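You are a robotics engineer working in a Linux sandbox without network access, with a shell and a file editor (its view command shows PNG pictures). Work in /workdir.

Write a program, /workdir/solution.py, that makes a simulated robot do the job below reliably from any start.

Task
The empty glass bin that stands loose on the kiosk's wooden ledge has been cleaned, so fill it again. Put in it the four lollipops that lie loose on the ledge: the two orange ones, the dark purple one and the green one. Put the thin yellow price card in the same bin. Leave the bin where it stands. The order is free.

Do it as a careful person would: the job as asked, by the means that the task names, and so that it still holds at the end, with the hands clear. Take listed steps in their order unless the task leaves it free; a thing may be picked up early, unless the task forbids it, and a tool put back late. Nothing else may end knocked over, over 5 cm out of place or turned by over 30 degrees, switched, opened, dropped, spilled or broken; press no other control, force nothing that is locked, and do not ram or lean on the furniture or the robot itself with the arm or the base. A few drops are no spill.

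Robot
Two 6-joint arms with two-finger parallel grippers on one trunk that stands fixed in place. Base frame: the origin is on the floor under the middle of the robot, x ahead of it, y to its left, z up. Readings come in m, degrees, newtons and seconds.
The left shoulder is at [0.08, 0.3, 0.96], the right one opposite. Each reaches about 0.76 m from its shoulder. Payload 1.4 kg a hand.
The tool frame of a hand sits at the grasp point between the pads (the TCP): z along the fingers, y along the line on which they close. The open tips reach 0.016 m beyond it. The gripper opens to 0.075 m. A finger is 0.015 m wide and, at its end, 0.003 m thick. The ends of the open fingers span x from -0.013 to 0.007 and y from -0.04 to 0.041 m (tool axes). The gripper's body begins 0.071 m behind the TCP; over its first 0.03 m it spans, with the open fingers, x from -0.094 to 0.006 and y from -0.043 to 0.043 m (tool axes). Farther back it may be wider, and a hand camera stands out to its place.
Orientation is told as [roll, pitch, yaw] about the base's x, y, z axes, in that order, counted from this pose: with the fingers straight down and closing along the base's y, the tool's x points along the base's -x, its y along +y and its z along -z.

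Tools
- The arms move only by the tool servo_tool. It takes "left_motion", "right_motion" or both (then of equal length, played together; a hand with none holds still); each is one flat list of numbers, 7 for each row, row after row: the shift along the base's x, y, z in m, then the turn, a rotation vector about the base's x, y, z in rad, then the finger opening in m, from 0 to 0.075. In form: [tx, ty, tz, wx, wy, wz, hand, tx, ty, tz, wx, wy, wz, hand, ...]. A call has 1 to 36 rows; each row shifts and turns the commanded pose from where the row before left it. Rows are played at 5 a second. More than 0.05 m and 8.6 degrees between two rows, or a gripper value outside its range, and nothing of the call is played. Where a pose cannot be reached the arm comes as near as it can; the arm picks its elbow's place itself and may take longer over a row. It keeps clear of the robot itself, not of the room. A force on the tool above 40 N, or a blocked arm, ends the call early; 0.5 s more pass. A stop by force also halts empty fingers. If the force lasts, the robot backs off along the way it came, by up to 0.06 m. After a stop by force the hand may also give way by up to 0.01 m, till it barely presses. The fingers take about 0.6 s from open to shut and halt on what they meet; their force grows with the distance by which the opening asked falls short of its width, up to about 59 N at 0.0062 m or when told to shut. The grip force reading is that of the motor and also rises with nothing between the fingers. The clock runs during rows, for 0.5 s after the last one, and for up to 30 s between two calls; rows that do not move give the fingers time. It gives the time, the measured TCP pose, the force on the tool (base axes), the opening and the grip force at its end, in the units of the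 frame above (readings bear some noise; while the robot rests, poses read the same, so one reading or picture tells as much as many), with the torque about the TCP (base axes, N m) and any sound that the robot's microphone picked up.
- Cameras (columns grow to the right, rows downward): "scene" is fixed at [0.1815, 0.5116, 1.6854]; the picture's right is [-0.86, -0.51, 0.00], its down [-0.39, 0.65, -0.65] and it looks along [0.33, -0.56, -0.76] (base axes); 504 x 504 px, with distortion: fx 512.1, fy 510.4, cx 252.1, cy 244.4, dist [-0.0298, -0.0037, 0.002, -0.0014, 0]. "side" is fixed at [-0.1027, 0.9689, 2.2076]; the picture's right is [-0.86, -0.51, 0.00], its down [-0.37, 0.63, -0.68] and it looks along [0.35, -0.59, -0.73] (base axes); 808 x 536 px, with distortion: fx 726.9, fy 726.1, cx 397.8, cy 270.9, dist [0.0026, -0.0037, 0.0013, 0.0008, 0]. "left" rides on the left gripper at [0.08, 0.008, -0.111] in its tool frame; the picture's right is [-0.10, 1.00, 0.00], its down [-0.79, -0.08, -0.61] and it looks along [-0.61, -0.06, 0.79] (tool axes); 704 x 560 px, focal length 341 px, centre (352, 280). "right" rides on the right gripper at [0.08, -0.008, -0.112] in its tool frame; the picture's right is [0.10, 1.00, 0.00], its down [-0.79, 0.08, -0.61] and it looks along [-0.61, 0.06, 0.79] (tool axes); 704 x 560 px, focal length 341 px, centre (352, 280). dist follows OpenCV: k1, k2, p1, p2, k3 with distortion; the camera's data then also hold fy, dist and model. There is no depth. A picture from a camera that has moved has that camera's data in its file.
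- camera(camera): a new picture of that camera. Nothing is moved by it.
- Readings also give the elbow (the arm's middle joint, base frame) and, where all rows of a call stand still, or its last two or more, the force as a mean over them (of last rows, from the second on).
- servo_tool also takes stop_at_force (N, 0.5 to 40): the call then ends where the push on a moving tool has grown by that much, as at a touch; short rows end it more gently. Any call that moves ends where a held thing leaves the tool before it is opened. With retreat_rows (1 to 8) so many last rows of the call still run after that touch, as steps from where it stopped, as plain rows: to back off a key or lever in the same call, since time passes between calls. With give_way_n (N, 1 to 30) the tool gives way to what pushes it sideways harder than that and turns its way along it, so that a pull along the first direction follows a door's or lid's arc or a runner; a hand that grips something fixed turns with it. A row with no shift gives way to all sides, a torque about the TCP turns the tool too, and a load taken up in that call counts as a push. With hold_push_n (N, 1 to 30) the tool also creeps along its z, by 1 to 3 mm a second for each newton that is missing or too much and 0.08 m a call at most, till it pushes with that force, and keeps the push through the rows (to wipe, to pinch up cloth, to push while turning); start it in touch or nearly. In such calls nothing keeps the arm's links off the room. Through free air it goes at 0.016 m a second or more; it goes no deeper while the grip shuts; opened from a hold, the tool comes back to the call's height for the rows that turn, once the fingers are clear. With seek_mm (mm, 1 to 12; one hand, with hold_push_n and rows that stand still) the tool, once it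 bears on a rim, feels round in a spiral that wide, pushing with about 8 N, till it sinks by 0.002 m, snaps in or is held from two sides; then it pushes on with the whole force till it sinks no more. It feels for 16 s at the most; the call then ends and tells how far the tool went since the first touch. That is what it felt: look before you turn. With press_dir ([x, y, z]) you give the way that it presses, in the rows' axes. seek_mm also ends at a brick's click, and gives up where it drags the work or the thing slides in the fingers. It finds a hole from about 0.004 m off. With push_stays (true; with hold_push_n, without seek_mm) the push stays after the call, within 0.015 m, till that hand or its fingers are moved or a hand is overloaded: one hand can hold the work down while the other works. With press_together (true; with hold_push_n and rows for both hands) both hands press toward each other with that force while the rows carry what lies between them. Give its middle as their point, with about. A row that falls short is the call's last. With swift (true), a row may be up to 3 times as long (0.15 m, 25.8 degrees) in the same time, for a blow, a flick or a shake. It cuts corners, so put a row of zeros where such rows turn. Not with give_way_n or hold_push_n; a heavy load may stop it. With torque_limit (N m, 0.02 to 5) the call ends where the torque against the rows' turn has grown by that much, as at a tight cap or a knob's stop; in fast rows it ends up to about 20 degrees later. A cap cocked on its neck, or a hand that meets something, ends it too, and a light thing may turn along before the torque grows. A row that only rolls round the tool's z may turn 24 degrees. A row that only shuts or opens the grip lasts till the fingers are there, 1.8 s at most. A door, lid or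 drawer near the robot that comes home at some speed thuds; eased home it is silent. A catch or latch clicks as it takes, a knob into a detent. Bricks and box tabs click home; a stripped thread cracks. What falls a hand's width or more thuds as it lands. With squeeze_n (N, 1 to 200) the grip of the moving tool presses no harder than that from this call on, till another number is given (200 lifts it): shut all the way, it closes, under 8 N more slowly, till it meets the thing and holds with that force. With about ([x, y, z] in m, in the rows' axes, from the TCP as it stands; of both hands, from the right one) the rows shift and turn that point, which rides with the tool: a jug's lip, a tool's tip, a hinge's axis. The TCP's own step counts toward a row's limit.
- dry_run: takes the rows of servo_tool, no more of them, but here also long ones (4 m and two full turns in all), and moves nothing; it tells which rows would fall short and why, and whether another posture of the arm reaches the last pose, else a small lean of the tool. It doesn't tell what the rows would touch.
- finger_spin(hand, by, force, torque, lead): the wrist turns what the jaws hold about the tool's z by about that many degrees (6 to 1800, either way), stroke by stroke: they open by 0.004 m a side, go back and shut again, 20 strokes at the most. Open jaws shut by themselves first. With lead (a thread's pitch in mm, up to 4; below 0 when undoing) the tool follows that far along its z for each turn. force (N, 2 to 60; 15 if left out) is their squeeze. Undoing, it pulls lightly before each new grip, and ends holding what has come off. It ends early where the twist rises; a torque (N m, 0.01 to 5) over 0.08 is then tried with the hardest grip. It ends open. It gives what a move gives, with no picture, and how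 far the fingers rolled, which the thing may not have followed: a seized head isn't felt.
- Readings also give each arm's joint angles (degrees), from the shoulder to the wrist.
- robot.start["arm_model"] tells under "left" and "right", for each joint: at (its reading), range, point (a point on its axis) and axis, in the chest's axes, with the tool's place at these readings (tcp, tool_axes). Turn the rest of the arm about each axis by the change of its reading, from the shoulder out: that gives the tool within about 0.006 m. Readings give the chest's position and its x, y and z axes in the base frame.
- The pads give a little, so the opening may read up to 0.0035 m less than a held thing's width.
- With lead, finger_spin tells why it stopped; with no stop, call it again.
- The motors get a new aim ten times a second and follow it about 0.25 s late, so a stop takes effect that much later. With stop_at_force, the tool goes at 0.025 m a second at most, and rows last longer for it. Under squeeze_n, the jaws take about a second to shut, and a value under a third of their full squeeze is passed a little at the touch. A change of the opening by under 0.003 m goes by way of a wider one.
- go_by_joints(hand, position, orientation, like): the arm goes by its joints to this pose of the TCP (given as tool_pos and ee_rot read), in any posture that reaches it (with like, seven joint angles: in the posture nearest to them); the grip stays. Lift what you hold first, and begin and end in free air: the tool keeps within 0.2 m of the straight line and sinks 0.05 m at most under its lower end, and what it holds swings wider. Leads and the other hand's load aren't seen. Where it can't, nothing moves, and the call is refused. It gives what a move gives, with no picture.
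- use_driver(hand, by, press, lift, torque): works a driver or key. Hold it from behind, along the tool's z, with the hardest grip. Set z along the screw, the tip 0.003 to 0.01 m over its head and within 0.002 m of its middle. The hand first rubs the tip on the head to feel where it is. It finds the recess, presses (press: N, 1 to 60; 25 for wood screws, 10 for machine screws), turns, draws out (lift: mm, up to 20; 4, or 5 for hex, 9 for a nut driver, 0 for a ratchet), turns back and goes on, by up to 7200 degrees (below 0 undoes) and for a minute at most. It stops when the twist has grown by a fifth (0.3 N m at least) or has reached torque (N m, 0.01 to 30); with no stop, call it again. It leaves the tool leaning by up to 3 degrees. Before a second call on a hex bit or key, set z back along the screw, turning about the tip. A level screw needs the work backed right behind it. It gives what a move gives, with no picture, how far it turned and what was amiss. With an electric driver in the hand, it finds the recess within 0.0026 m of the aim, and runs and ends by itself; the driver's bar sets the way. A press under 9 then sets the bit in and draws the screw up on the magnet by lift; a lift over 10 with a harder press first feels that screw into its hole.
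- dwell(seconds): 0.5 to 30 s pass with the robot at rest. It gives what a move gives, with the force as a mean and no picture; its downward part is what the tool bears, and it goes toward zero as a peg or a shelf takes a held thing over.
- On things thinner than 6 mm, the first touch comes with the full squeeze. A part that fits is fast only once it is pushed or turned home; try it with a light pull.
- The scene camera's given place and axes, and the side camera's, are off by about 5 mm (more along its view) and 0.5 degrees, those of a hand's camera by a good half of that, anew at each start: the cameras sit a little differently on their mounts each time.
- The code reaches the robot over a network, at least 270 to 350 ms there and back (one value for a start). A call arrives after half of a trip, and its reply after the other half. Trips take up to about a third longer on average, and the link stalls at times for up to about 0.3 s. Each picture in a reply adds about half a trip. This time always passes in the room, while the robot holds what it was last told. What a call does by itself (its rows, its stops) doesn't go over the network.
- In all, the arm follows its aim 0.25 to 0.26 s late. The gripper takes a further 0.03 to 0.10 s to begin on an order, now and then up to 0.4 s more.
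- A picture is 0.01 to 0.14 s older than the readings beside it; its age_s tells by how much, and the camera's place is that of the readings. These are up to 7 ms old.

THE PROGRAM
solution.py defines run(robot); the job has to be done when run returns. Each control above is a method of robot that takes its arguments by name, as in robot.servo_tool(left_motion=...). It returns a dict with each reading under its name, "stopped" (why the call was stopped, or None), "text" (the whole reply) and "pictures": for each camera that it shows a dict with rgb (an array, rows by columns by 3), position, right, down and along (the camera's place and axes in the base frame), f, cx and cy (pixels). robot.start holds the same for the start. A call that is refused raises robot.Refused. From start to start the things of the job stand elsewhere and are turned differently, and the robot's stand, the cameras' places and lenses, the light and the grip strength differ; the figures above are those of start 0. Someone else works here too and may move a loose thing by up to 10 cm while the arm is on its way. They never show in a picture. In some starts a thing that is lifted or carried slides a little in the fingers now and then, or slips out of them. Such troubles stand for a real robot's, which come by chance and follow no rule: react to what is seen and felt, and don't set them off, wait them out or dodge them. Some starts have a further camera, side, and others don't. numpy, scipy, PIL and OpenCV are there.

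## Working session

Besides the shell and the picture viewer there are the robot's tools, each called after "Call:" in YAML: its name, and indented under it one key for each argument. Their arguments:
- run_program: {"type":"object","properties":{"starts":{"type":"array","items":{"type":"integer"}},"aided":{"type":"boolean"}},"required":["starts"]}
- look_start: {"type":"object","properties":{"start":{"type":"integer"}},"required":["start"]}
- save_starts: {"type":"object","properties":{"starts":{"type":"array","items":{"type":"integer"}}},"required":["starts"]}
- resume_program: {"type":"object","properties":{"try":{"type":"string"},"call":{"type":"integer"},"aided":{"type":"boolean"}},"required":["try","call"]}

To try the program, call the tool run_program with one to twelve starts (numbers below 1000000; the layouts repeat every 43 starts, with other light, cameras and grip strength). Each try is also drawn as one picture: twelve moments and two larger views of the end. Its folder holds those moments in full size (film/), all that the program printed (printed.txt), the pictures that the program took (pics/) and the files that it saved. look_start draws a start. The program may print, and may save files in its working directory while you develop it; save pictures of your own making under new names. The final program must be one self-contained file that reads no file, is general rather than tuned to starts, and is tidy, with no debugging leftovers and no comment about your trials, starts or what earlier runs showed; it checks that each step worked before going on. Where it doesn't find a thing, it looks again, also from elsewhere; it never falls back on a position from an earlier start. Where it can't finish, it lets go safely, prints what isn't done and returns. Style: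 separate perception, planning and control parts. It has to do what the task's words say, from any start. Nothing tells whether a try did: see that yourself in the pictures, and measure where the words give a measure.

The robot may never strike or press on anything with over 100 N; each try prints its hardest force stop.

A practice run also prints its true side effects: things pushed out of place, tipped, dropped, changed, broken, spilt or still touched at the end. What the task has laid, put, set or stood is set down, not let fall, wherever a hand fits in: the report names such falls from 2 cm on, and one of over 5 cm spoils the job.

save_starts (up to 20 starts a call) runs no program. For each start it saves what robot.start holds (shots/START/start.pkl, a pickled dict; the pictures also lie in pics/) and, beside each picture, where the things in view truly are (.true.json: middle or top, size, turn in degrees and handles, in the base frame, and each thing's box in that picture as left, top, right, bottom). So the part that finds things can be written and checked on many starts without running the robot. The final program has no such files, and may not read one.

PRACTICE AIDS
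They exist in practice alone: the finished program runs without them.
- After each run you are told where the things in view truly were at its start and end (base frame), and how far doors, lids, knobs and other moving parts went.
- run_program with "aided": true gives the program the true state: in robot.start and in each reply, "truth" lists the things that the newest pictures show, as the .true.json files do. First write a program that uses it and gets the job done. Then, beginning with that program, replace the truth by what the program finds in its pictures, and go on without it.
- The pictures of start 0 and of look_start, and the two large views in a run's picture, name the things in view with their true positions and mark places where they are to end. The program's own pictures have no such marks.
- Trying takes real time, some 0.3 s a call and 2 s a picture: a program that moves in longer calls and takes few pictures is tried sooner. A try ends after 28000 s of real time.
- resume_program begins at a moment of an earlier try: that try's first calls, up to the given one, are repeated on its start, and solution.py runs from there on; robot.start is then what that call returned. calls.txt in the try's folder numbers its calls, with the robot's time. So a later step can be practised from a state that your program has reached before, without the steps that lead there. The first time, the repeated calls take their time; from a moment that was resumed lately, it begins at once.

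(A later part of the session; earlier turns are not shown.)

```bash
cd /workdir; cat src/c_things.py
```

```text
# ======================================================================================
# Perception: the things on the ledge
# ======================================================================================

LEDGE_TOP = 0.93
LEDGE_DEPTH = 0.189
LEDGE_THICKNESS = 0.018
LEDGE_FREE_LENGTH = 0.61
HEAD_RADIUS = 0.0145
STICK_LENGTH = 0.0855
STICK_SLOPE = 0.145
STICK_AXIS = turn(1, STICK_SLOPE)[:, 0]
BIN_OUTER = np.array([0.160, 0.120])
BIN_WALL = 0.005
BIN_HEIGHT = 0.065
BIN_FLOOR = 0.004
CARD_SIZE = np.array([0.100, 0.070])
GRIPPER_PATCH = np.s_[440:540, 260:440]
BIN_AREA = np.array([[0.42, -0.25], [0.78, 0.25]])


def ramp(values, zero, one):
    return np.clip((values - zero) / (one - zero), 0.0, 1.0)


def thin_lines(image):
    """What stands out from its surroundings as a thin line."""
    disc = cv2.getStructuringElement(cv2.MORPH_ELLIPSE, (17, 17))
    return cv2.morphologyEx(image, cv2.MORPH_TOPHAT, disc)


def colour_cues(rgb):
    """For each pixel, from 0 to 1, how much it looks like each material."""
    smooth = cv2.GaussianBlur(rgb.astype(np.float32), (0, 0), 0.6)
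    grey = np.median(smooth[GRIPPER_PATCH], axis=(0, 1)) + 5
    light = np.log(smooth * (grey.mean() / grey) + 10)
    red, yellow = light[..., 0] - light[..., 1], light[..., 1] - light[..., 2]
    wood = red > min(0.55, np.percentile(red, 95))
    bright = light[..., 1] - np.percentile(light[..., 1][wood], 80)
    detail = np.linalg.norm(cv2.morphologyEx(light, cv2.MORPH_GRADIENT, np.ones((5, 5))), axis=-1)
    green = ramp(red, 0.05, -0.1) * ramp(yellow, 0.1, 0.3) * ramp(bright, 0.0, 0.4)
    warm = ramp(red, -0.1, 0.05) * ramp(yellow - red, 0.5, 0.25) * ramp(bright + np.maximum(red, 0), -0.3, 0.1)
    cues = {
        "wrapper": np.maximum(green, warm),
        "blue": ramp(red + yellow, -0.15, -0.4),
        "print": ramp(detail, 0.15, 0.5),
        "stick": ramp(thin_lines(ramp(yellow - 0.6 * np.maximum(red, 0), -0.2, 0.7)), 0.08, 0.45),
        "glass": ramp(thin_lines(-red), 0.03, 0.3) * ramp(red, 0.25, 0.0),
        "card": ramp(bright, 0.3, 0.9) * ramp(np.abs(red), 0.5, 0.15) * ramp(yellow, 0.8, 0.5),
    }
    overexposed = ramp(smooth.min(-1), 210, 230)
    cues["paper"] = ramp(cues["card"], 0.6, 0.9) * np.maximum(ramp(yellow - red, 0.05, 0.15), overexposed)
    cues = {name: cv2.GaussianBlur(cue.astype(np.float32), (0, 0), 1.0) for name, cue in cues.items()}
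    return {**cues, "light": light}


def read_cue(view, cue, points):
    """A cue's values at points (..., 3), and their weights: none where hidden, more where near."""
    pixels, depth = view.project(points)
    return sample(view.cues[cue], pixels), view.sees(pixels) * np.minimum(0.25 / depth, 1.5) ** 2


def read_contrast(view, points, across, full):
    """How much the colour changes from one side of the points to the other, with weights."""
    (one, weights), (other, too) = (read_cue(view, "light", points + side * across) for side in (1, -1))
    return np.minimum(np.linalg.norm(one - other, axis=-1) / full, 1.0), np.minimum(weights, too)


def weighted_mean(readings):
    """The mean over several views' (values, weights) and their last axis; little seen counts less."""
    total = sum((values * weights).mean(-1) for values, weights in readings)
    return total / np.maximum(sum(weights.mean(-1) for _, weights in readings), 0.35)


def frame_of(places):
    """Poses for places given as (x, y, z, yaw)."""
    return make_pose(turn(2, places[..., 3]), places[..., :3])


def outline(size, height, count=10):
    """Points round a level rectangle, side after side."""
    side_by_side = grid([-0.5, 0.5], (np.arange(count) + 0.5) / count - 0.5)
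    flat = np.vstack([side_by_side, side_by_side[:, ::-1]]) * size
    return np.column_stack([flat, np.full(len(flat), height)])


@dataclass(eq=False)
class Shape:
    """How a kind of thing looks: cues expected (weight above 0) or not at points in its own frame."""
    name: str
    height: float
    half_turns: int
    least_certainty: float
    layers: list

    def score(self, views, frames):
        total = 0.0
        for cue, weight, points in self.layers:
            spots = place_points(frames, points)
            total = total + weight * weighted_mean([read_cue(view, cue, spots) for view in views])
        return total

    def certainty(self, views, frame):
        return self.score(views, frame)

    def overlap(self, one, other):
        return np.linalg.norm(one.position - other.position) < 0.06


class BinShape(Shape):
    """The glass bin, which shows by its edges."""

    RIM = outline(BIN_OUTER - BIN_WALL, BIN_HEIGHT - 0.001)

    def __init__(self):
        super().__init__("bin", 0.0, 1, 0.38, [
            ("glass", 0.6, self.RIM), ("glass", 0.2, outline(BIN_OUTER - BIN_WALL, 0.002)),
            ("glass", 0.2, grid(*np.outer(BIN_OUTER - BIN_WALL, [-0.5, 0.5]), np.linspace(0.01, 0.055, 5)))])

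    def certainty(self, views, frame):
        """High only if the rim shows on all sides."""
        rim = place_points(frame, self.RIM).reshape(4, -1, 3)
        return np.sort(weighted_mean([read_cue(view, "glass", rim) for view in views]))[:3].mean()


class CardShape(Shape):
    """A card lying flat: pale within its outline and not outside it."""

    def __init__(self):
        super().__init__("card", 0.001, 1, 0.65, [
            ("card", side, np.vstack([outline(CARD_SIZE - side * gap, 0.0) for gap in (0.002, 0.007, 0.012)]))
            for side in (1, -1)])

    def certainty(self, views, frame):
        """High only if all sides show, with room for views that disagree by some millimetres."""
        within, without = (place_points(frame, outline(CARD_SIZE + gap, 0.0)).reshape(4, -1, 3) for gap in (-0.014, 0.014))
        sides = [weighted_mean([read_cue(view, "card", band) for view in views]) for band in (within, without)]
        return np.sort(sides[0] - sides[1])[:3].mean()


class LollipopShape(Shape):
    """A lollipop, with its frame in the middle of its head and its stick toward x, sloping down."""

    DISC = np.vstack([radius * heading(np.arange(8) * np.pi / 4) for radius in (0.005, 0.010)])
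    RING = heading(np.arange(24) * np.pi / 12)[:, :2]

    def __init__(self, stick_slope):
        self.sloping = make_pose(turn(1, stick_slope), np.zeros(3))
        self.stick = np.outer(np.linspace(0.032, 0.082, 14), self.sloping[:3, 0])
        super().__init__("lollipop", HEAD_RADIUS, 2, 0.42, [
            ("print", 0.4, self.DISC), ("print", -0.3, 0.025 * heading(np.linspace(0.8, 5.5, 14))),
            ("stick", 0.6, self.stick), ("stick", -0.5, np.vstack([self.stick + [0, y, 0] for y in (-0.01, 0.01)]))])

    def readings(self, views, frames):
        """For each view: the ball's outline, the colours within it, the stick and what lies beside that."""
        middle, stick = frames[..., None, :3, 3], place_points(frames, self.stick)
        for view in views:
            across = unit(np.cross(middle - view.position, UP))
            ring = self.RING @ np.concatenate([across, unit(np.cross(across, middle - view.position))], -2)
            aside = 0.007 * unit(np.cross(stick - view.position, stick - middle))
            yield (read_contrast(view, middle + HEAD_RADIUS * ring, 0.0015 * ring, 0.6),
                   read_cue(view, "wrapper", middle + 0.009 * ring), read_cue(view, "stick", stick),
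                   read_cue(view, "stick", np.concatenate([stick + aside, stick - aside], -2)))

    def score(self, views, frames):
        rim, wrapper, stick, beside = map(weighted_mean, zip(*self.readings(views, frames)))
        return rim + 0.3 * wrapper + 0.6 * stick - 0.3 * beside

    def certainty(self, views, frame):
        """High only with an outline all round, a wrapper's colours within it and a stick that stands out."""
        rims, *others = zip(*self.readings(views, frame))
        wrapper, stick, beside = map(weighted_mean, others)
        arcs = weighted_mean([(values.reshape(6, 4), weights.reshape(6, 4)) for values, weights in rims])
        return np.sqrt(np.sort(arcs)[:3].mean() * max(stick - beside, 0.0) * wrapper)

    def overlap(self, one, other):
        first, second = (place_points(thing.frame, thing.shape.stick)[:, :2] for thing in (one, other))
        shared = np.mean(np.linalg.norm(first[:, None] - second, axis=-1).min(1) < 0.004)
        return shared > 0.4 or np.linalg.norm(one.position - other.position) < 0.024


BIN = BinShape()
CARD = CardShape()
CARD_IN_BIN = Shape("card", 0.03, 2, 0.63, [
    ("paper", 1.0, grid(np.linspace(-0.04, 0.04, 9), np.linspace(-0.02, 0.02, 5), [0.0]) @ turn(0, 1.0))])
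LOLLIPOP = LollipopShape(STICK_SLOPE)
PILED_LOLLIPOPS = [LOLLIPOP, LollipopShape(-0.1), LollipopShape(-0.35)]


@dataclass(eq=False)
class Thing:
    shape: Shape
    place: np.ndarray
    certainty: float

    @property
    def position(self):
        return self.place[:3]

    @property
    def frame(self):
        return frame_of(self.place)


def climb(score, start, steps):
    """The values near `start` with the best score; a step of 0 holds a value."""
    moves = grid(*[[0.0, -step, step] if step else [0.0] for step in steps])
    best, scale = np.array(start, float), 1.0
    for _ in range(30):
        scores = score(best + scale * moves)
        best = best + scale * moves[scores.argmax()]
        scale = scale if scores.argmax() else scale / 2
        if scale < 0.1:
            break
    return best


def refine(shape, views, place, free_height=False):
    steps = [0.003, 0.003, 0.003 * free_height, 0.05]
    place = climb(lambda places: shape.score(views, frame_of(places)), place, steps)
    return Thing(shape, place, float(shape.certainty(views, frame_of(place))))


def likely_places(shape, views, area, floor, count):
    """The places in an area where a shape's template best fits the views, seen from above."""
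    cell, reach = 0.003, 40
    xs, ys = (np.arange(low - reach * cell, high + reach * cell, cell) for low, high in area.T)
    yaws = np.radians(np.arange(0, 180 * shape.half_turns, 5))
    fits = np.zeros((len(yaws), len(xs), len(ys)), np.float32)
    for cue, weight, points in shape.layers:
        plane = grid(xs, ys, [floor + shape.height + points[:, 2].mean()])[:, None]
        plan = weighted_mean([read_cue(view, cue, plane) for view in views]).reshape(len(xs), len(ys))
        plan = cv2.GaussianBlur(plan.astype(np.float32), (0, 0), 0.6)
        for fit, yaw in zip(fits, yaws):
            kernel = np.zeros((2 * reach + 1,) * 2, np.float32)
            cells = np.rint(points @ turn(2, yaw).T / cell).astype(int) + reach
            np.add.at(kernel, (cells[:, 0], cells[:, 1]), weight / len(points))
            fit += cv2.filter2D(plan, -1, kernel)
    peaks = fits == maximum_filter(fits, (9, 7, 7), mode="wrap")
    cells = np.argwhere(peaks[:, reach:-reach, reach:-reach]) + [0, reach, reach]
    turned, i, j = cells[np.argsort(-fits[tuple(cells.T)])[:4 * count]].T
    places = np.column_stack([xs[i], ys[j], np.full(len(i), floor + shape.height), yaws[turned]])
    nearby = grid(*[[0.0, -0.003, 0.003]] * 2, [0.0], [0.0, -0.05, 0.05])
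    scores = shape.score(views, frame_of(places[:, None] + nearby)).max(1)
    return places[np.argsort(-scores)[:count]]


def distinct(things):
    """The things that are certain enough, the clearest first, and each only once."""
    kept = []
    for thing in sorted(things, key=lambda thing: -thing.certainty):
        if thing.certainty > thing.shape.least_certainty and not any(thing.shape.overlap(thing, other) for other in kept):
            kept.append(thing)
    return kept


def find(shape, views, area, floor=LEDGE_TOP, free_height=False, tries=6):
    """The things of a shape that the views show in an area."""
    return distinct(refine(shape, views, place, free_height) for place in likely_places(shape, views, area, floor, tries))


@dataclass
class Ledge:
    """The ledge's front edge (x) and the side of the carton that ends its free part on the right (y)."""
    front: float
    right_end: float

    @property
    def area(self):
        return np.array([self.front, self.right_end]) + [[-0.003, 0.0], [LEDGE_DEPTH + 0.003, LEDGE_FREE_LENGTH]]


def level_on(bin_, views):
    """The small shift and turn after which the bin stands upright on a ledge at LEDGE_TOP."""
    def leaning(values):
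        return make_pose(turn(0, values[..., 4]) @ turn(1, values[..., 5]) @ turn(2, values[..., 3]), values[..., :3])

    best = climb(lambda values: BIN.score(views, leaning(values)), [*bin_.place, 0, 0], [0.001] * 3 + [0.01] * 3)
    return frame_of(np.array([best[0], best[1], LEDGE_TOP, best[3]])) @ np.linalg.inv(leaning(best))


def find_front_edge(views):
    """The x and yaw of the ledge's front, from its three long edges and the plain wood between them."""
    lines = [(0.0, 0.0, 1.0), (0.0, -LEDGE_THICKNESS, 1.0), (LEDGE_DEPTH, 0.0, 1.0),
             (0.0, -LEDGE_THICKNESS / 2, -1.0), (0.008, 0.0, -1.0), (LEDGE_DEPTH - 0.008, 0.0, -1.0)]

    def score(values):
        frames = make_pose(turn(2, values[:, 1]), values[:, :1] * [1.0, 0.0, 0.0] + LEDGE_TOP * UP)
        total = 0.0
        for behind, height, weight in lines:
            points = place_points(frames, grid([behind], np.linspace(-0.24, 0.24, 33), [height]))
            total = total + weight * weighted_mean([read_contrast(
                view, points, 0.0012 * unit(np.cross(points - view.position, [0, 1, 0])), 0.25) for view in views])
        return total

    guesses = grid(np.arange(0.40, 0.62, 0.002), np.radians(np.arange(-3.0, 3.1, 1.0)))
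    return climb(score, guesses[score(guesses).argmax()], [0.001, 0.008])


def find_right_end(views, front):
    """The y of the blue carton's side."""
    ys = np.arange(-0.10, -0.42, -0.002)
    faces = grid(ys, front + np.linspace(0.03, 0.15, 13), LEDGE_TOP + np.linspace(0.015, 0.03, 4))
    faces = faces[:, [1, 0, 2]].reshape(len(ys), -1, 3)
    blue = weighted_mean([read_cue(view, "blue", faces) for view in views])
    return ys[np.argmax(blue > 0.5 * blue.max())]


def square_up(arms, views, change):
    """Moves the frame of the true poses by a small change."""
    for arm in arms.values():
        arm.levelling = change @ arm.levelling
    for view in views:
        view.locate()


def measure_ledge(arms, views, bin_):
    """Squares the true poses with the ledge and measures it."""
    square_up(arms, views, level_on(bin_, views))
    front, yaw = find_front_edge(views)
    square_up(arms, views, frame_of(np.array([front, 0, 0, 0])) @ np.linalg.inv(frame_of(np.array([front, 0, 0, yaw]))))
    return Ledge(front, find_right_end(views, front))
```

```bash
cd /workdir; cat src/d_plan.py
```

```text
# ======================================================================================
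# Planning
# ======================================================================================

TRAVEL_HEIGHT = LEDGE_TOP + 0.095
PAD_CORNER = np.array([0.006, 0.0, 0.016])
INTO_PAD = np.array([-1.0, 0.0, -1.0])
FULL_BITE = 0.009
BALL_RELEASE = 0.036
CARD_RELEASE = 0.022
CARD_PINCH_OPENING = 0.042
CARD_BALANCE = 0.015
CARD_DRAG_TILT = 38.0
GREATEST_FALL = 0.046
RIM_FROM_ABOVE = BIN_HEIGHT - 0.005
HOPELESS = 150.0
NOTHING = np.zeros((0, 3))
STAGES = np.array([0.0, 0.15, 0.35, 0.65, 1.0])
EASY_SLACK = np.radians([8.0, 8.0, 16.0, 8.0, 8.0, 8.0])
LINE_OF_SIGHT = unit(np.array([-0.2, 0.0, 1.0]))


def box_points(*ranges):
    return grid(*[np.linspace(low, high, 3) for low, high in ranges])


FINGER_EDGES = np.vstack([np.linspace(FINGER[a], FINGER[b], count)
                          for a, b, count in [(0, 4, 12), (2, 5, 12), (1, 7, 10), (3, 8, 14), (5, 8, 8)]])
BODY_POINTS = np.vstack([box_points((-0.094, 0.007), (-0.045, 0.045), (-0.101, -0.071))] + [
    0.04 * heading(np.arange(6) * np.pi / 3) + [-0.044, 0.0, z] for z in (-0.13, -0.19)])
BRACKET_POINTS = grid(np.linspace(0.01, 0.07, 7), [-0.016, 0.016], [-0.116])
CAMERA_POINTS = np.vstack([0.010 * heading(np.arange(12) * np.pi / 6) + [0.0, 0.0, z] for z in (0.0, -0.025)])
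LOLLIPOP_POINTS = np.vstack([HEAD_RADIUS * unit(grid(*[[-1.0, 0.0, 1.0]] * 3)),
                             np.outer(np.linspace(0.02, STICK_LENGTH + 0.002, 8), STICK_AXIS)])
CARD_POINTS = grid(*np.outer(CARD_SIZE, np.linspace(-0.5, 0.5, 9)), [0.0])


def both_fingers(opening):
    """Points (..., n, 3) that outline the fingers in the tool frame, for openings (...)."""
    points = FINGER_EDGES + np.multiply.outer(opening, [[0.0, 0.5, 0.0]])
    return np.concatenate([points, points * [1.0, -1.0, 1.0]], -2)


def joined(*point_sets):
    """Several sets of points (..., n, 3) as one, in single precision for speed."""
    batch = np.broadcast_shapes(*[points.shape[:-2] for points in point_sets])
    return np.concatenate([np.broadcast_to(points, batch + points.shape[-2:]) for points in point_sets], -2, dtype="f")


def corner_distance(first, second):
    """The distance from a corner, given how far a point lies beyond each of its two faces."""
    return np.sqrt(np.maximum(first, 0) ** 2 + np.maximum(second, 0) ** 2) + np.minimum(np.maximum(first, second), 0)


def stick_radius(along):
    """A lollipop's thickness along its stick: the wrapper's collar comes first."""
    return np.where(along < 0.029, 0.005, 0.002)


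def stick_from_fingers(pose, frame, narrowest, widest):
    """The least distance of a lollipop's stick from what the fingers sweep between two openings."""
    along = np.linspace(0.017, STICK_LENGTH, 24)
    x, y, z = np.moveaxis(in_frame(pose, place_points(frame, np.outer(along, STICK_AXIS))), -1, 0)
    behind_tip = FINGERTIP[2] - z
    beside = np.maximum(np.maximum(-behind_tip, x - 0.007), -0.68 * (x + 0.005) - 0.74 * behind_tip)
    across = np.maximum(narrowest[..., None] / 2 - np.abs(y), np.abs(y) - widest[..., None] / 2 - 0.003 - behind_tip / 3)
    return (corner_distance(beside, across) - stick_radius(along)).min(-1)


def lollipop_distance(points, lollipops):
    """The least distance of points (..., n, 3) from any of the lollipops."""
    least = np.ones(points.shape[:-2])
    for thing in lollipops:
        x, y, z = np.moveaxis(in_frame(thing.frame @ thing.shape.sloping, points), -1, 0)
        aside = y ** 2 + z ** 2
        head = np.sqrt((x ** 2 + aside).min(-1)) - HEAD_RADIUS
        stick = np.sqrt(((x - np.clip(x, 0.0, STICK_LENGTH)) ** 2 + aside).min(-1)) - 0.003
        least = np.minimum(least, np.minimum(head, stick))
    return least


def among_heads(spot, stick, lollipops):
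    """How a head that is lowered onto a spot (..., 3) fares with those that lie there.

    Gives how far above the spot they stop it, and the risk from 0 to 1 that it rolls
    backward off one of them, which would throw its stick up and over the rim.
    """
    perch, risk = 0.0, 0.0
    for thing in lollipops:
        offset = (thing.position - spot)[..., :2]
        perch = np.maximum(perch, np.sqrt(np.maximum((2 * HEAD_RADIUS) ** 2 - (offset ** 2).sum(-1), 0.0)))
        risk = np.maximum(risk, shortfall(np.linalg.norm(offset - 0.008 * unit(stick[..., :2]), axis=-1), 0.030))
    return perch, risk


class Space:
    """The kiosk and the bin, as what a hand must keep clear of."""

    FITTINGS = np.array([
        [(0.005, 0.30), (-0.40, 0.004), (-0.02, 0.074)],   # the wafer cartons
        [(0.030, 0.40), (-0.40, -0.075), (0.00, 0.600)],   # the right glass tower
        [(0.020, 0.40), (0.660, 1.100), (0.00, 0.600)],    # the left glass tower
        [(0.030, 0.20), (0.510, 0.700), (-0.02, 0.008)],   # keys and papers
        [(0.212, 0.50), (-0.40, 1.100), (-0.10, 0.022)],   # goods behind the ledge
        [(0.214, 0.50), (-0.40, 1.100), (0.116, 0.134)],   # the glass shelf
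        [(0.240, 0.50), (-0.40, 1.100), (0.116, 0.600)]])  # goods on the shelf
    FAR = 0.03

    def __init__(self, ledge, bin_):
        self.ledge, self.bin = ledge, bin_
        self.boxes = np.float32(self.FITTINGS + np.array([ledge.front, ledge.right_end, LEDGE_TOP])[:, None])

    def over_ledge(self, points, clutter=0.0):
        """The least distance of points (..., n, 3) from the ledge's board and a layer of clutter on it."""
        return corner_distance(np.abs(points[..., 0] - float(self.ledge.front + LEDGE_DEPTH / 2)) - LEDGE_DEPTH / 2,
                               np.maximum(points[..., 2] - LEDGE_TOP - clutter,
                                          LEDGE_TOP - LEDGE_THICKNESS - points[..., 2])).min(-1)

    def inside_walls(self, points):
        """How far each point lies inside the bin's walls, seen from above."""
        local = np.abs(in_frame(self.bin.frame, points))
        half_length, half_width = (BIN_OUTER / 2 - BIN_WALL).tolist()
        return np.minimum(half_length - local[..., 0], half_width - local[..., 1])

    def inside(self, things):
        return [thing for thing in things if self.inside_walls(thing.position[None])[0] > 0]

    def outside(self, things):
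        return [thing for thing in things if self.inside_walls(thing.position[None])[0] <= 0]

    def room(self, points, rim=BIN_HEIGHT):
        """The least distance of points (..., n, 3) from the bin's walls and the kiosk's fittings."""
        sideways = np.abs(self.inside_walls(points) + BIN_WALL / 2) - BIN_WALL / 2
        least = np.minimum(corner_distance(sideways, points[..., 2] - LEDGE_TOP - rim).min(-1), self.FAR)
        axes = np.ascontiguousarray(np.moveaxis(points, -1, 0))
        spans = [(values.min() - self.FAR, values.max() + self.FAR) for values in axes]
        for box in self.boxes:
            if all(low < most and high > fewest for (low, high), (fewest, most) in zip(box, spans)):
                gaps = [np.maximum(low - values, values - high) for values, (low, high) in zip(axes, box)]
                least = np.minimum(least, np.maximum(np.maximum(gaps[0], gaps[1]), gaps[2]).min(-1))
        return least


def margin(values, least, ample):
    """A cost that is 0 from `ample` on, grows to 1 at `least`, and rises steeply below that."""
    short = np.maximum((ample - values) / (ample - least), 0.0)
    return np.where(short > 1, 25 * short - 24, short ** 2)


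def shortfall(values, ample):
    """A cost that is 0 from `ample` on and 1 at 0, and goes on growing."""
    return np.maximum(1 - values / ample, 0.0)


def evolve(cost, bounds, rounds=28, brood=300):
    """The values within bounds (n, 2) with the least cost, and that cost."""
    random = np.random.default_rng(0)
    low, high = np.transpose(bounds)
    values = random.uniform(low, high, (6 * brood, len(low)))
    costs = cost(values)
    for spread in np.geomspace(0.22, 0.02, rounds):
        best = np.argsort(costs)[:brood // 6]
        parents = values[random.choice(best, (2, brood))]
        children = np.where(random.random(parents[0].shape) < 0.1, parents[1], parents[0])
        children += spread * (high - low) * random.normal(size=children.shape) * (random.random(children.shape) < 0.5)
        values = np.vstack([values[best], np.clip(children, low, high)])
        costs = np.concatenate([costs[best], cost(values[len(best):])])
    return values[costs.argmin()], costs.min()


@dataclass
class Approach:
    """A way (steps, ..., 4, 4) between a pose at a thing, which comes first, and one in free air."""
    way: np.ndarray
    opening: np.ndarray
    cost: np.ndarray = 0.0
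    fall: np.ndarray = 0.0

    @property
    def pose(self):
        return self.way[0]

    @property
    def clear(self):
        return self.way[-1]


def leaning_up(pose, lean, rise):
    """Shifts (steps, ..., 3) up from a pose, that lean by so much toward the hand's back."""
    back = -unit(pose[..., :3, 2] * [1.0, 1.0, 0.0])
    return np.multiply.outer(STAGES, np.asarray(rise)[..., None] * (UP + np.asarray(lean)[..., None] * back))


def approach_from_above(pose, lean, opening):
    return Approach(shifted(pose, leaning_up(pose, lean, TRAVEL_HEIGHT - pose[..., 2, 3])), opening, 0.3 * lean)


def holding_at(axes, held, middle):
    """The pose with these axes that brings the middle of a held thing to a point (..., 1, 3)."""
    return make_pose(axes, (middle - held[..., None, :3, 3] @ np.swapaxes(axes, -1, -2))[..., 0, :])


def lowest(pose, points):
    return place_points(pose, points)[..., 2].min(-1)


class Planner:
    """Chooses poses and ways for one arm."""

    def __init__(self, arm, space):
        self.arm, self.space = arm, space
        self.camera = np.vstack([place_points(arm.mount, CAMERA_POINTS), BRACKET_POINTS])

    def bearing(self, point):
        """The azimuth of a point from the arm's base, in degrees."""
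        return np.degrees(np.arctan2(*(point - self.arm.base)[1::-1]))

    def attitudes(self, point):
        """Bounds for azimuth, tilt, roll and lean at a point."""
        return [self.bearing(point) + np.array([-80.0, 80.0]), (10.0, 75.0), (-60.0, 60.0), (0.0, 1.3)]

    def hand(self, opening, load=NOTHING):
        return joined(both_fingers(opening), BODY_POINTS, self.camera, load)

    def tightness(self, way, points, rim=BIN_HEIGHT):
        """The cost for the joints, the camera and the points, of poses (steps, ..., 4, 4)."""
        return (2 * margin(self.arm.slack(way).min(0), np.radians(3), np.radians(15))
                + 4 * margin(self.space.room(place_points(way, points), rim).min(0), 0.004, 0.016)
                + 2 * margin(self.space.over_ledge(place_points(way, self.camera)).min(0), 0.003, 0.015))

    def overhang(self, poses, load):
        """The cost of holding a load where it would miss the ledge if it slipped."""
        if not load.size:
            return 0.0
        middle = place_points(poses, load.mean(-2, keepdims=True))
        return 1.5 * shortfall(middle[..., 0, 0] - self.space.ledge.front, 0.025)

    def crowding(self, poses, opening, load):
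        """The cost of poses (..., 4, 4) that should be well away from everything."""
        points = place_points(poses, self.hand(opening, load))
        room = np.minimum(self.space.room(points), self.space.over_ledge(points, 2 * HEAD_RADIUS))
        return margin(room, 0.008, 0.022) + self.overhang(poses, load)

    def route(self, start, goal, opening, load):
        """Poses through which the hand gets from one pose in free air to another."""
        first, last = self.arm.joints_for(np.array([start, goal]))
        low = np.min([first, last, self.arm.limits[:, 0] + EASY_SLACK], 0)
        high = np.max([first, last, self.arm.limits[:, 1] - EASY_SLACK], 0)

        def corners(values):
            """Two bends, each given as a share of the way and a shift."""
            bends = np.moveaxis(values.reshape(-1, 2, 4), 1, 0)
            poses = shifted(self.arm.true_pose(first + bends[..., :1] * (last - first)), bends[..., 1:])
            return np.array(np.broadcast_arrays(first, *np.clip(self.arm.joints_for(poses), low, high), last))

        def cost(values):
            bends = corners(values)
            poses = self.arm.true_pose(np.concatenate(np.linspace(bends[:-1], bends[1:], 11, axis=1)))
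            steps = np.linalg.norm(np.diff(place_points(poses, self.camera[:1])[..., 0, :], axis=0), axis=-1)
            steps = np.maximum(steps, np.linalg.norm(np.diff(poses[..., :3, 3], axis=0), axis=-1))
            costs = self.crowding(poses, opening, load)
            return costs.max(0) + (steps * (4 + 10 * (costs[1:] + costs[:-1]))).sum(0)

        direct = self.crowding(self.arm.true_pose(np.linspace(first, last, 40)), opening, load)
        if direct.max() <= max(direct[0], direct[-1], 0.2):
            return goal
        shifts = [(-0.18, 0.05), (-0.08, 0.08), (-0.02, 0.08)]
        best = evolve(cost, [(0.0, 0.5), *shifts, (0.5, 1.0), *shifts], rounds=10, brood=48)[0]
        return self.arm.true_pose(corners(best)[1:, 0])

    def viewpoint(self, target, rolls, load):
        """A pose in free air from which the hand's camera looks down on a point, as steeply as it can."""
        def looking(values):
            azimuth, tilt, roll, distance = values.T
            axes = attitude(azimuth, tilt, roll)
            sight = axes @ LINE_OF_SIGHT
            pose = make_pose(axes, target - distance[..., None] * sight - axes @ self.arm.mount[:3, 3])
            height = lowest(pose, self.hand(WIDE_OPEN, load)) - LEDGE_TOP - BIN_HEIGHT
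            bend = self.arm.joints_for(pose)[..., 2]
            return pose, (0.4 * margin(self.arm.slack(pose), np.radians(6), np.radians(15))
                          + 0.4 * margin(bend, np.radians(24), np.radians(36)) + margin(height, 0.01, 0.025)
                          + self.crowding(pose, WIDE_OPEN, load) + 3 * sight[..., 2] + 8 * distance)

        bounds = [self.bearing(target) + np.array([-40.0, 40.0]), (5.0, 85.0), rolls, (0.19, 0.36)]
        return looking(evolve(lambda values: looking(values)[1], bounds, rounds=10, brood=100)[0])[0]

    def take_ball(self, values, lollipop, others):
        """Taking a lollipop by its head, for rows of (azimuth, tilt, roll, lean, opening).

        The head goes as far onto the pads as the ledge lets the fingers sink.
        """
        azimuth, tilt, roll, lean, opening = values.T
        axes = attitude(azimuth, tilt, roll)
        at_corner, inward = make_pose(axes, lollipop.position - axes @ PAD_CORNER), axes @ INTO_PAD
        bite = np.minimum((lowest(at_corner, both_fingers(opening)) - LEDGE_TOP - 0.0005) / inward[..., 2], FULL_BITE)
        take = approach_from_above(shifted(at_corner, -bite[..., None] * inward), lean, opening)
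        descent = stick_from_fingers(take.way[:3], lollipop.frame, opening, opening).min(0)
        closing = stick_from_fingers(take.pose, lollipop.frame, np.asarray(2 * HEAD_RADIUS), opening)
        neighbours = lollipop_distance(place_points(take.way[:3], self.hand(opening)), others).min(0)
        take.cost = (take.cost + self.tightness(take.way, self.hand(opening)) + tilt / 60
                     + self.overhang(take.clear, np.zeros((1, 3))) + 4 * margin(bite, 0.004, FULL_BITE)
                     + 3 * margin(descent, 0.001, 0.006) + 5 * margin(closing, -0.004, 0.003)
                     + 1.5 * margin(opening, 0.037, 0.052) + 1.5 * shortfall(neighbours, 0.004))
        return take

    def put_ball(self, values, held, filled):
        """Laying a held lollipop in the bin, for rows of (azimuth, tilt, roll, lean, x, y, gap below it)."""
        azimuth, tilt, roll, lean, x, y, gap = values.T
        axes = attitude(azimuth, tilt, roll)
        spot = place_points(self.space.bin.frame, np.stack([x, y, np.full_like(x, BIN_FLOOR + HEAD_RADIUS)], -1)[..., None, :])
        stick = (axes @ held[..., :3, :3]) @ STICK_AXIS
        perch, toppling = among_heads(spot[..., 0, :], stick, filled)
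        gap = np.maximum(gap, perch)
        put = approach_from_above(holding_at(axes, held, spot + gap[..., None, None] * UP), lean, BALL_RELEASE)
        load = place_points(held, LOLLIPOP_POINTS)
        laid = place_points(put.pose, load)
        low = joined(laid, place_points(put.pose, both_fingers(BALL_RELEASE)))
        put.fall = np.maximum(gap, gap + 0.4 * STICK_LENGTH * stick[..., 2] + 0.005)
        put.cost = (put.cost + self.tightness(put.way, self.hand(BALL_RELEASE, load), RIM_FROM_ABOVE)
                    + self.overhang(put.clear, load) + margin(self.space.inside_walls(laid).min(-1), 0.002, 0.010)
                    + 2 * shortfall(self.space.inside_walls(laid[..., -1, :][..., None, :])[..., 0], 0.022)
                    + margin(low[..., 2].min(-1) - LEDGE_TOP - BIN_FLOOR, 0.001, 0.005)
                    + 4 * margin(GREATEST_FALL - put.fall, 0.004, GREATEST_FALL) + 250 * put.fall
                    + shortfall(lollipop_distance(low, filled), 0.005) + 30 * toppling)
        return put

    def bin_bounds(self):
        free = BIN_OUTER / 2 - BIN_WALL - HEAD_RADIUS
        return self.attitudes(self.space.bin.position) + [(-free[0], free[0]), (-free[1], free[1]), (0.0, 0.04)]

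    def lollipop_to_bin(self, lollipop, others, filled):
        """The best approaches for taking a lollipop and for laying it in the bin."""
        def both(values):
            take = self.take_ball(values[..., :5], lollipop, others)
            return take, self.put_ball(values[..., 5:], np.linalg.inv(take.pose) @ lollipop.frame, filled)

        bounds = self.attitudes(lollipop.position) + [(0.038, 0.052)] + self.bin_bounds()
        return both(evolve(lambda values: sum(step.cost for step in both(values)), bounds)[0])

    def lollipop_into_bin(self, held, filled):
        """The best approach for laying a held lollipop in the bin."""
        return self.put_ball(evolve(lambda values: self.put_ball(values, held, filled).cost, self.bin_bounds())[0], held, filled)

    def press_on_card(self, values, card):
        """Sliding the card to the edge, for rows of (azimuth, tilt, lean, x and y on the card, shift along y).

        Only steep fingertips take the card along, and they must stay over the ledge.
        """
        azimuth, tilt, lean, x, y, aside = values.T
        axes, front = attitude(azimuth, tilt), self.space.ledge.front
        spot = place_points(card.frame, np.stack([x, y, np.zeros_like(x)], -1)[..., None, :])[..., 0, :]
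        pose = make_pose(axes, spot - axes @ [FINGERTIP[0], 0.0, FINGERTIP[2]])
        pose = shifted(pose, (card.position[2] - lowest(pose, both_fingers(0.0)))[..., None] * UP)
        wanted = card.position[0] - front - CARD_BALANCE
        pull = np.clip(spot[..., 0] - front - 0.014, 0.0, wanted)
        slide = np.multiply.outer(STAGES, np.stack([-pull, aside, np.zeros_like(x)], -1))
        down, up = (approach_from_above(at, lean, 0.0) for at in (pose, shifted(pose, slide[-1])))
        swept = place_points(shifted(card.frame, slide[1:]), CARD_POINTS)
        down.cost = (down.cost + self.tightness(np.concatenate([down.way, shifted(pose, slide), up.way]), self.hand(0.0))
                     + 3 * margin(self.space.room(swept).min(0), -0.002, 0.025) + 15 * np.abs(aside)
                     + 3 * margin(-tilt, -CARD_DRAG_TILT, 12 - CARD_DRAG_TILT)
                     + 8 * (1 - pull / wanted) + margin(spot[..., 0] - pull - front, 0.014, 0.03) + 10 * np.hypot(x, y))
        return down, up

    def card_to_edge(self, card):
        """The best approaches for the start and the end of the card's slide."""
        azimuths, tilts, _, leans = self.attitudes(card.position)
        bounds = [azimuths, tilts, leans, *np.outer(CARD_SIZE / 2 - 0.012, [-1, 1]), (-0.12, 0.12)]
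        return self.press_on_card(evolve(lambda values: self.press_on_card(values, card)[0].cost, bounds, 20, 150)[0], card)

    def take_card(self, values, card, roll):
        """Pinching the card where it juts out, for rows of (azimuth, x and y of the fingertips)."""
        azimuth, x, y = values.T
        axes = attitude(azimuth, 90.0, roll)
        tips = np.stack([x, y, np.full_like(x, card.position[2] + 0.001)], -1)
        pose = make_pose(axes, tips - FINGERTIP[2] * axes[..., 2])
        take = Approach(shifted(pose, np.multiply.outer(STAGES, -0.055 * axes[..., 2])), CARD_PINCH_OPENING)
        pad = np.abs(in_frame(card.frame, place_points(pose, grid([-0.005, 0.006], [0.0], [0.014, 0.004]))))
        inset = (CARD_SIZE / 2 - pad[..., :2]).min(-1).mean(-1)
        raised = shifted(take.way[::4], (TRAVEL_HEIGHT - LEDGE_TOP) * UP)
        take.cost = (self.tightness(np.concatenate([take.way[::2], raised]), self.hand(take.opening))
                     + 3 * margin(self.space.over_ledge(place_points(pose, self.hand(take.opening))), 0.002, 0.006)
                     + 6 * margin(inset, 0.002, 0.016))
        return take

    def put_card(self, values, held, filled, roll):
        """Laying the held card in the bin, for rows of (azimuth, tilt, lean, x, y, z, extra roll, tilt above)."""
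        azimuth, tilt, lean, x, y, z, extra_roll, extra_tilt = values.T
        middle = place_points(self.space.bin.frame, np.stack([x, y, z], -1)[..., None, :])
        axes = attitude(azimuth, tilt + np.multiply.outer(STAGES, extra_tilt), roll + extra_roll)
        poses = make_pose(axes, holding_at(axes[0], held, middle)[..., :3, 3])
        load = place_points(held, CARD_POINTS)
        rise = LEDGE_TOP + BIN_HEIGHT + 0.015 - lowest(poses[-1], self.hand(0.0, load))
        put = Approach(shifted(poses, leaning_up(poses[0], lean, rise)), CARD_RELEASE, fall=z - 0.02)
        laid = place_points(put.pose, load)
        low = place_points(put.way[1:4], joined(load, both_fingers(CARD_RELEASE)))
        put.cost = (self.tightness(put.way, self.hand(CARD_RELEASE, load)) + self.overhang(put.clear, load) + 0.3 * lean
                    + 3 * margin(self.space.inside_walls(laid).min(-1), 0.002, 0.018)
                    + margin(laid[..., 2].min(-1) - LEDGE_TOP - BIN_FLOOR, 0.0, 0.004)
                    + 2 * margin(lollipop_distance(low, filled).min(0), 0.002, 0.008)
                    + 5 * margin(GREATEST_FALL - put.fall, 0.004, 0.04))
        return put

    def card_put_bounds(self):
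        return [self.attitudes(self.space.bin.position)[0], (20.0, 80.0), (0.0, 1.3),
                (-0.04, 0.04), (-0.03, 0.03), (0.02, 0.065), (-40.0, 40.0), (0.0, 40.0)]

    def card_into_bin(self, held, filled, roll):
        """The best approach for laying the held card in the bin."""
        best = evolve(lambda values: self.put_card(values, held, filled, roll).cost, self.card_put_bounds())[0]
        return self.put_card(best, held, filled, roll)

    def card_to_bin(self, card, filled):
        """The best approaches for pinching the card and for laying it in the bin."""
        def both(values, roll):
            take = self.take_card(values[..., :3], card, roll)
            return take, self.put_card(values[..., 3:], np.linalg.inv(take.pose) @ card.frame, filled, roll)

        bounds = [(-50.0, 50.0), self.space.ledge.front + np.array([-0.02, 0.0]),
                  card.position[1] + np.array([-0.05, 0.05])] + self.card_put_bounds()
        plans = [both(evolve(lambda values: sum(step.cost for step in both(values, roll)), bounds)[0], roll)
                 for roll in (-90.0, 90.0)]
        return min(plans, key=lambda plan: sum(step.cost for step in plan))
```

```bash
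cd /workdir; cat src/e_control.py
```

```text
# ======================================================================================
# Control
# ======================================================================================

class Trouble(Exception):
    """A step didn't work out."""


def joint_path(arm, corners, stride):
    """Joint angles along straight pieces between the corners, at most `stride` of tool travel apart.

    The first and last steps are shorter, so that the arm doesn't swing.
    """
    fine = np.vstack([corners[:1]] + [np.linspace(a, b, 21)[1:] for a, b in zip(corners, corners[1:])])
    poses = arm.pose(fine)
    shift = np.linalg.norm(np.diff(poses[:, :3, 3], axis=0), axis=1)
    spin = Rotation.from_matrix(poses[1:, :3, :3] @ np.swapaxes(poses[:-1, :3, :3], 1, 2)).magnitude()
    progress = np.concatenate([[0.0], np.cumsum(np.maximum(shift / stride, spin / min(0.12, 6 * stride)) + 1e-9)])
    rising = np.arange(1, np.ceil(progress[-1]) + 3)
    speeds = np.minimum(np.minimum(rising, rising[::-1]), 3)
    marks = np.concatenate([[0.0], np.cumsum(speeds)]) * progress[-1] / speeds.sum()
    return np.stack([np.interp(marks, progress, column) for column in fine.T], 1)


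class Hand:
    """Moves one hand to true poses, works its fingers and takes its pictures."""

    FRICTION = np.radians([0.19, 0.55, 0.38, 0.27, 0.28, 0.28])
    LONGEST_ROW = np.array([0.048, np.radians(8.4)])
    PRESSING = {"hold_push_n": 3.0, "press_dir": [0.0, 0.0, -1.0]}

    def __init__(self, robot, name):
        self.robot, self.name, self.reply = robot, name, robot.start
        self.arm = Arm(robot.start, name)
        self.asked_opening = WIDE_OPEN
        self.lag = np.zeros(6)
        self.load, self.load_width = NOTHING, 0.0
        self.way_out = None

    @property
    def pose(self):
        return self.arm.true_pose(self.arm.read(self.reply))

    @property
    def opening(self):
        return self.reply[f"{self.name}_opening"]

    @property
    def holding(self):
        return self.load.size > 0

    def look(self):
        """Takes a picture, once the arm has come to rest."""
        for _ in range(4):
            before = self.pose
            self.play(np.zeros((2, 6)))
            if self.distance(before) < 0.002:
                break
        return View(self.robot.camera(camera=self.name)["pictures"][self.name], self.arm, self.opening)

    def play(self, steps, **options):
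        """Sends steps (n, 6) of the commanded pose to the arm."""
        steps = np.asarray(steps)
        parts = 1 + (np.linalg.norm(np.reshape(steps, (-1, 2, 3)), axis=2) / self.LONGEST_ROW).max(1).astype(int)
        rows = np.column_stack([steps / parts[:, None], np.full(len(steps), self.asked_opening)]).repeat(parts, 0)
        for first in range(0, len(rows), 36):
            motion = {f"{self.name}_motion": rows[first:first + 36].ravel().tolist()}
            try:
                self.reply = self.robot.servo_tool(**motion, **options)
            except self.robot.Refused as refusal:
                raise Trouble(f"a move was refused ({refusal})") from refusal
            stopped = self.reply["stopped"] or ""
            if self.holding and (self.opening < self.load_width / 2 or "left the tool" in stopped):
                self.load = NOTHING
                raise Trouble("what the hand held has slipped out")
            if stopped:
                raise Trouble(f"a move was stopped ({stopped})")

    def move(self, poses, stride=0.025):
        """Goes through true poses, straight in the joints, and tells whether it got near the last one.

        The command runs ahead by the joints' friction.
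        """
        poses = np.reshape(poses, (-1, 4, 4))
        path = joint_path(self.arm, np.vstack([self.arm.read(self.reply), self.arm.joints_for(poses)]), stride)
        leads = [self.lag]
        for change in np.diff(path, axis=0):
            leads.append(np.clip(leads[-1] + 6 * change, -self.FRICTION, self.FRICTION))
        aims, self.lag = self.arm.pose(path + leads), np.zeros(6)
        self.play([step_between(a, b) for a, b in zip(aims, aims[1:])])
        behind = path[-1] - self.arm.read(self.reply)
        self.lag = np.clip(leads[-1] + 0.5 * behind, -2 * self.FRICTION, 2 * self.FRICTION)
        return self.distance(poses[-1]) < 0.03

    def distance(self, pose):
        return np.linalg.norm(pose[..., :3, 3] - self.pose[:3, 3], axis=-1)

    def settle(self, pose, within, tries):
        """Takes out what is left of the way to a pose; stops pushing where something is in the way."""
        pushed, gap = np.zeros(6), np.inf
        for _ in range(tries):
            if self.distance(pose) <= within:
                return
            self.move(pose, stride=0.006)
            pushed += step_between(self.pose, pose)
            if self.distance(pose) > max(0.005, 0.8 * gap):
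                self.play([-pushed])
                return
            gap = self.distance(pose)

    def enter(self, way):
        """Follows a way from its end in free air to its first pose."""
        self.way_out = way if self.way_out is None else np.concatenate([way, self.way_out[1:]])
        self.settle(way[-1], within=0.004, tries=1)
        if not self.move(way[-2:0:-1], stride=0.012):
            raise Trouble("something is in the hand's way")
        self.settle(way[0], within=0.0018, tries=4)

    def withdraw(self):
        """Gets back into free air, if the hand isn't there."""
        if self.way_out is not None:
            passed = min(self.distance(self.way_out).argmin() + 1, len(self.way_out) - 1)
            self.move(self.way_out[passed:], stride=0.012)
            self.way_out = None

    def grip(self, squeeze):
        """Shuts the fingers and gives the width of what is between them."""
        self.asked_opening = 0.0
        self.play(np.zeros((6, 6)), squeeze_n=squeeze)
        return self.opening

    def release(self, opening):
        self.load, self.asked_opening = NOTHING, float(max(opening, self.opening + 0.007))
        self.play(np.zeros((5, 6)))

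    def drag(self, goal):
        """Presses lightly on what is under the fingertips and draws it toward the robot, to below a pose.

        The wrist gives way under the pull, so each stroke also turns it back.
        """
        aim = self.pose
        try:
            self.play(np.zeros((8, 6)), **self.PRESSING)
            for _ in range(30):
                step = step_between(self.pose, goal) * [1, 1, 0, 1, 1, 1]
                if step[0] > -0.002 or np.linalg.norm((aim - self.pose)[:2, 3]) > 0.05:
                    break
                step[:3] *= min(1.0, 0.012 / np.linalg.norm(step[:3]))
                aim = nudged(aim, step)
                self.play(np.tile(step / 7, (7, 1)), **self.PRESSING)
        finally:
            self.ease_off(step_between(aim, self.pose) * [1, 1, 0, 1, 1, 1])

    def ease_off(self, slack):
        """Ends a press: takes the pull off together with the push, so that nothing springs, and rises."""
        low, rise = self.pose[2, 3], np.array([0.0, 0.0, 0.004, 0.0, 0.0, 0.0])
        self.play(np.tile(slack / 6 + rise, (6, 1)))
        for _ in range(6):
            if self.pose[2, 3] < low + 0.012:
                self.play(np.tile(rise, (4, 1)))
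        self.lag = np.zeros(6)
```

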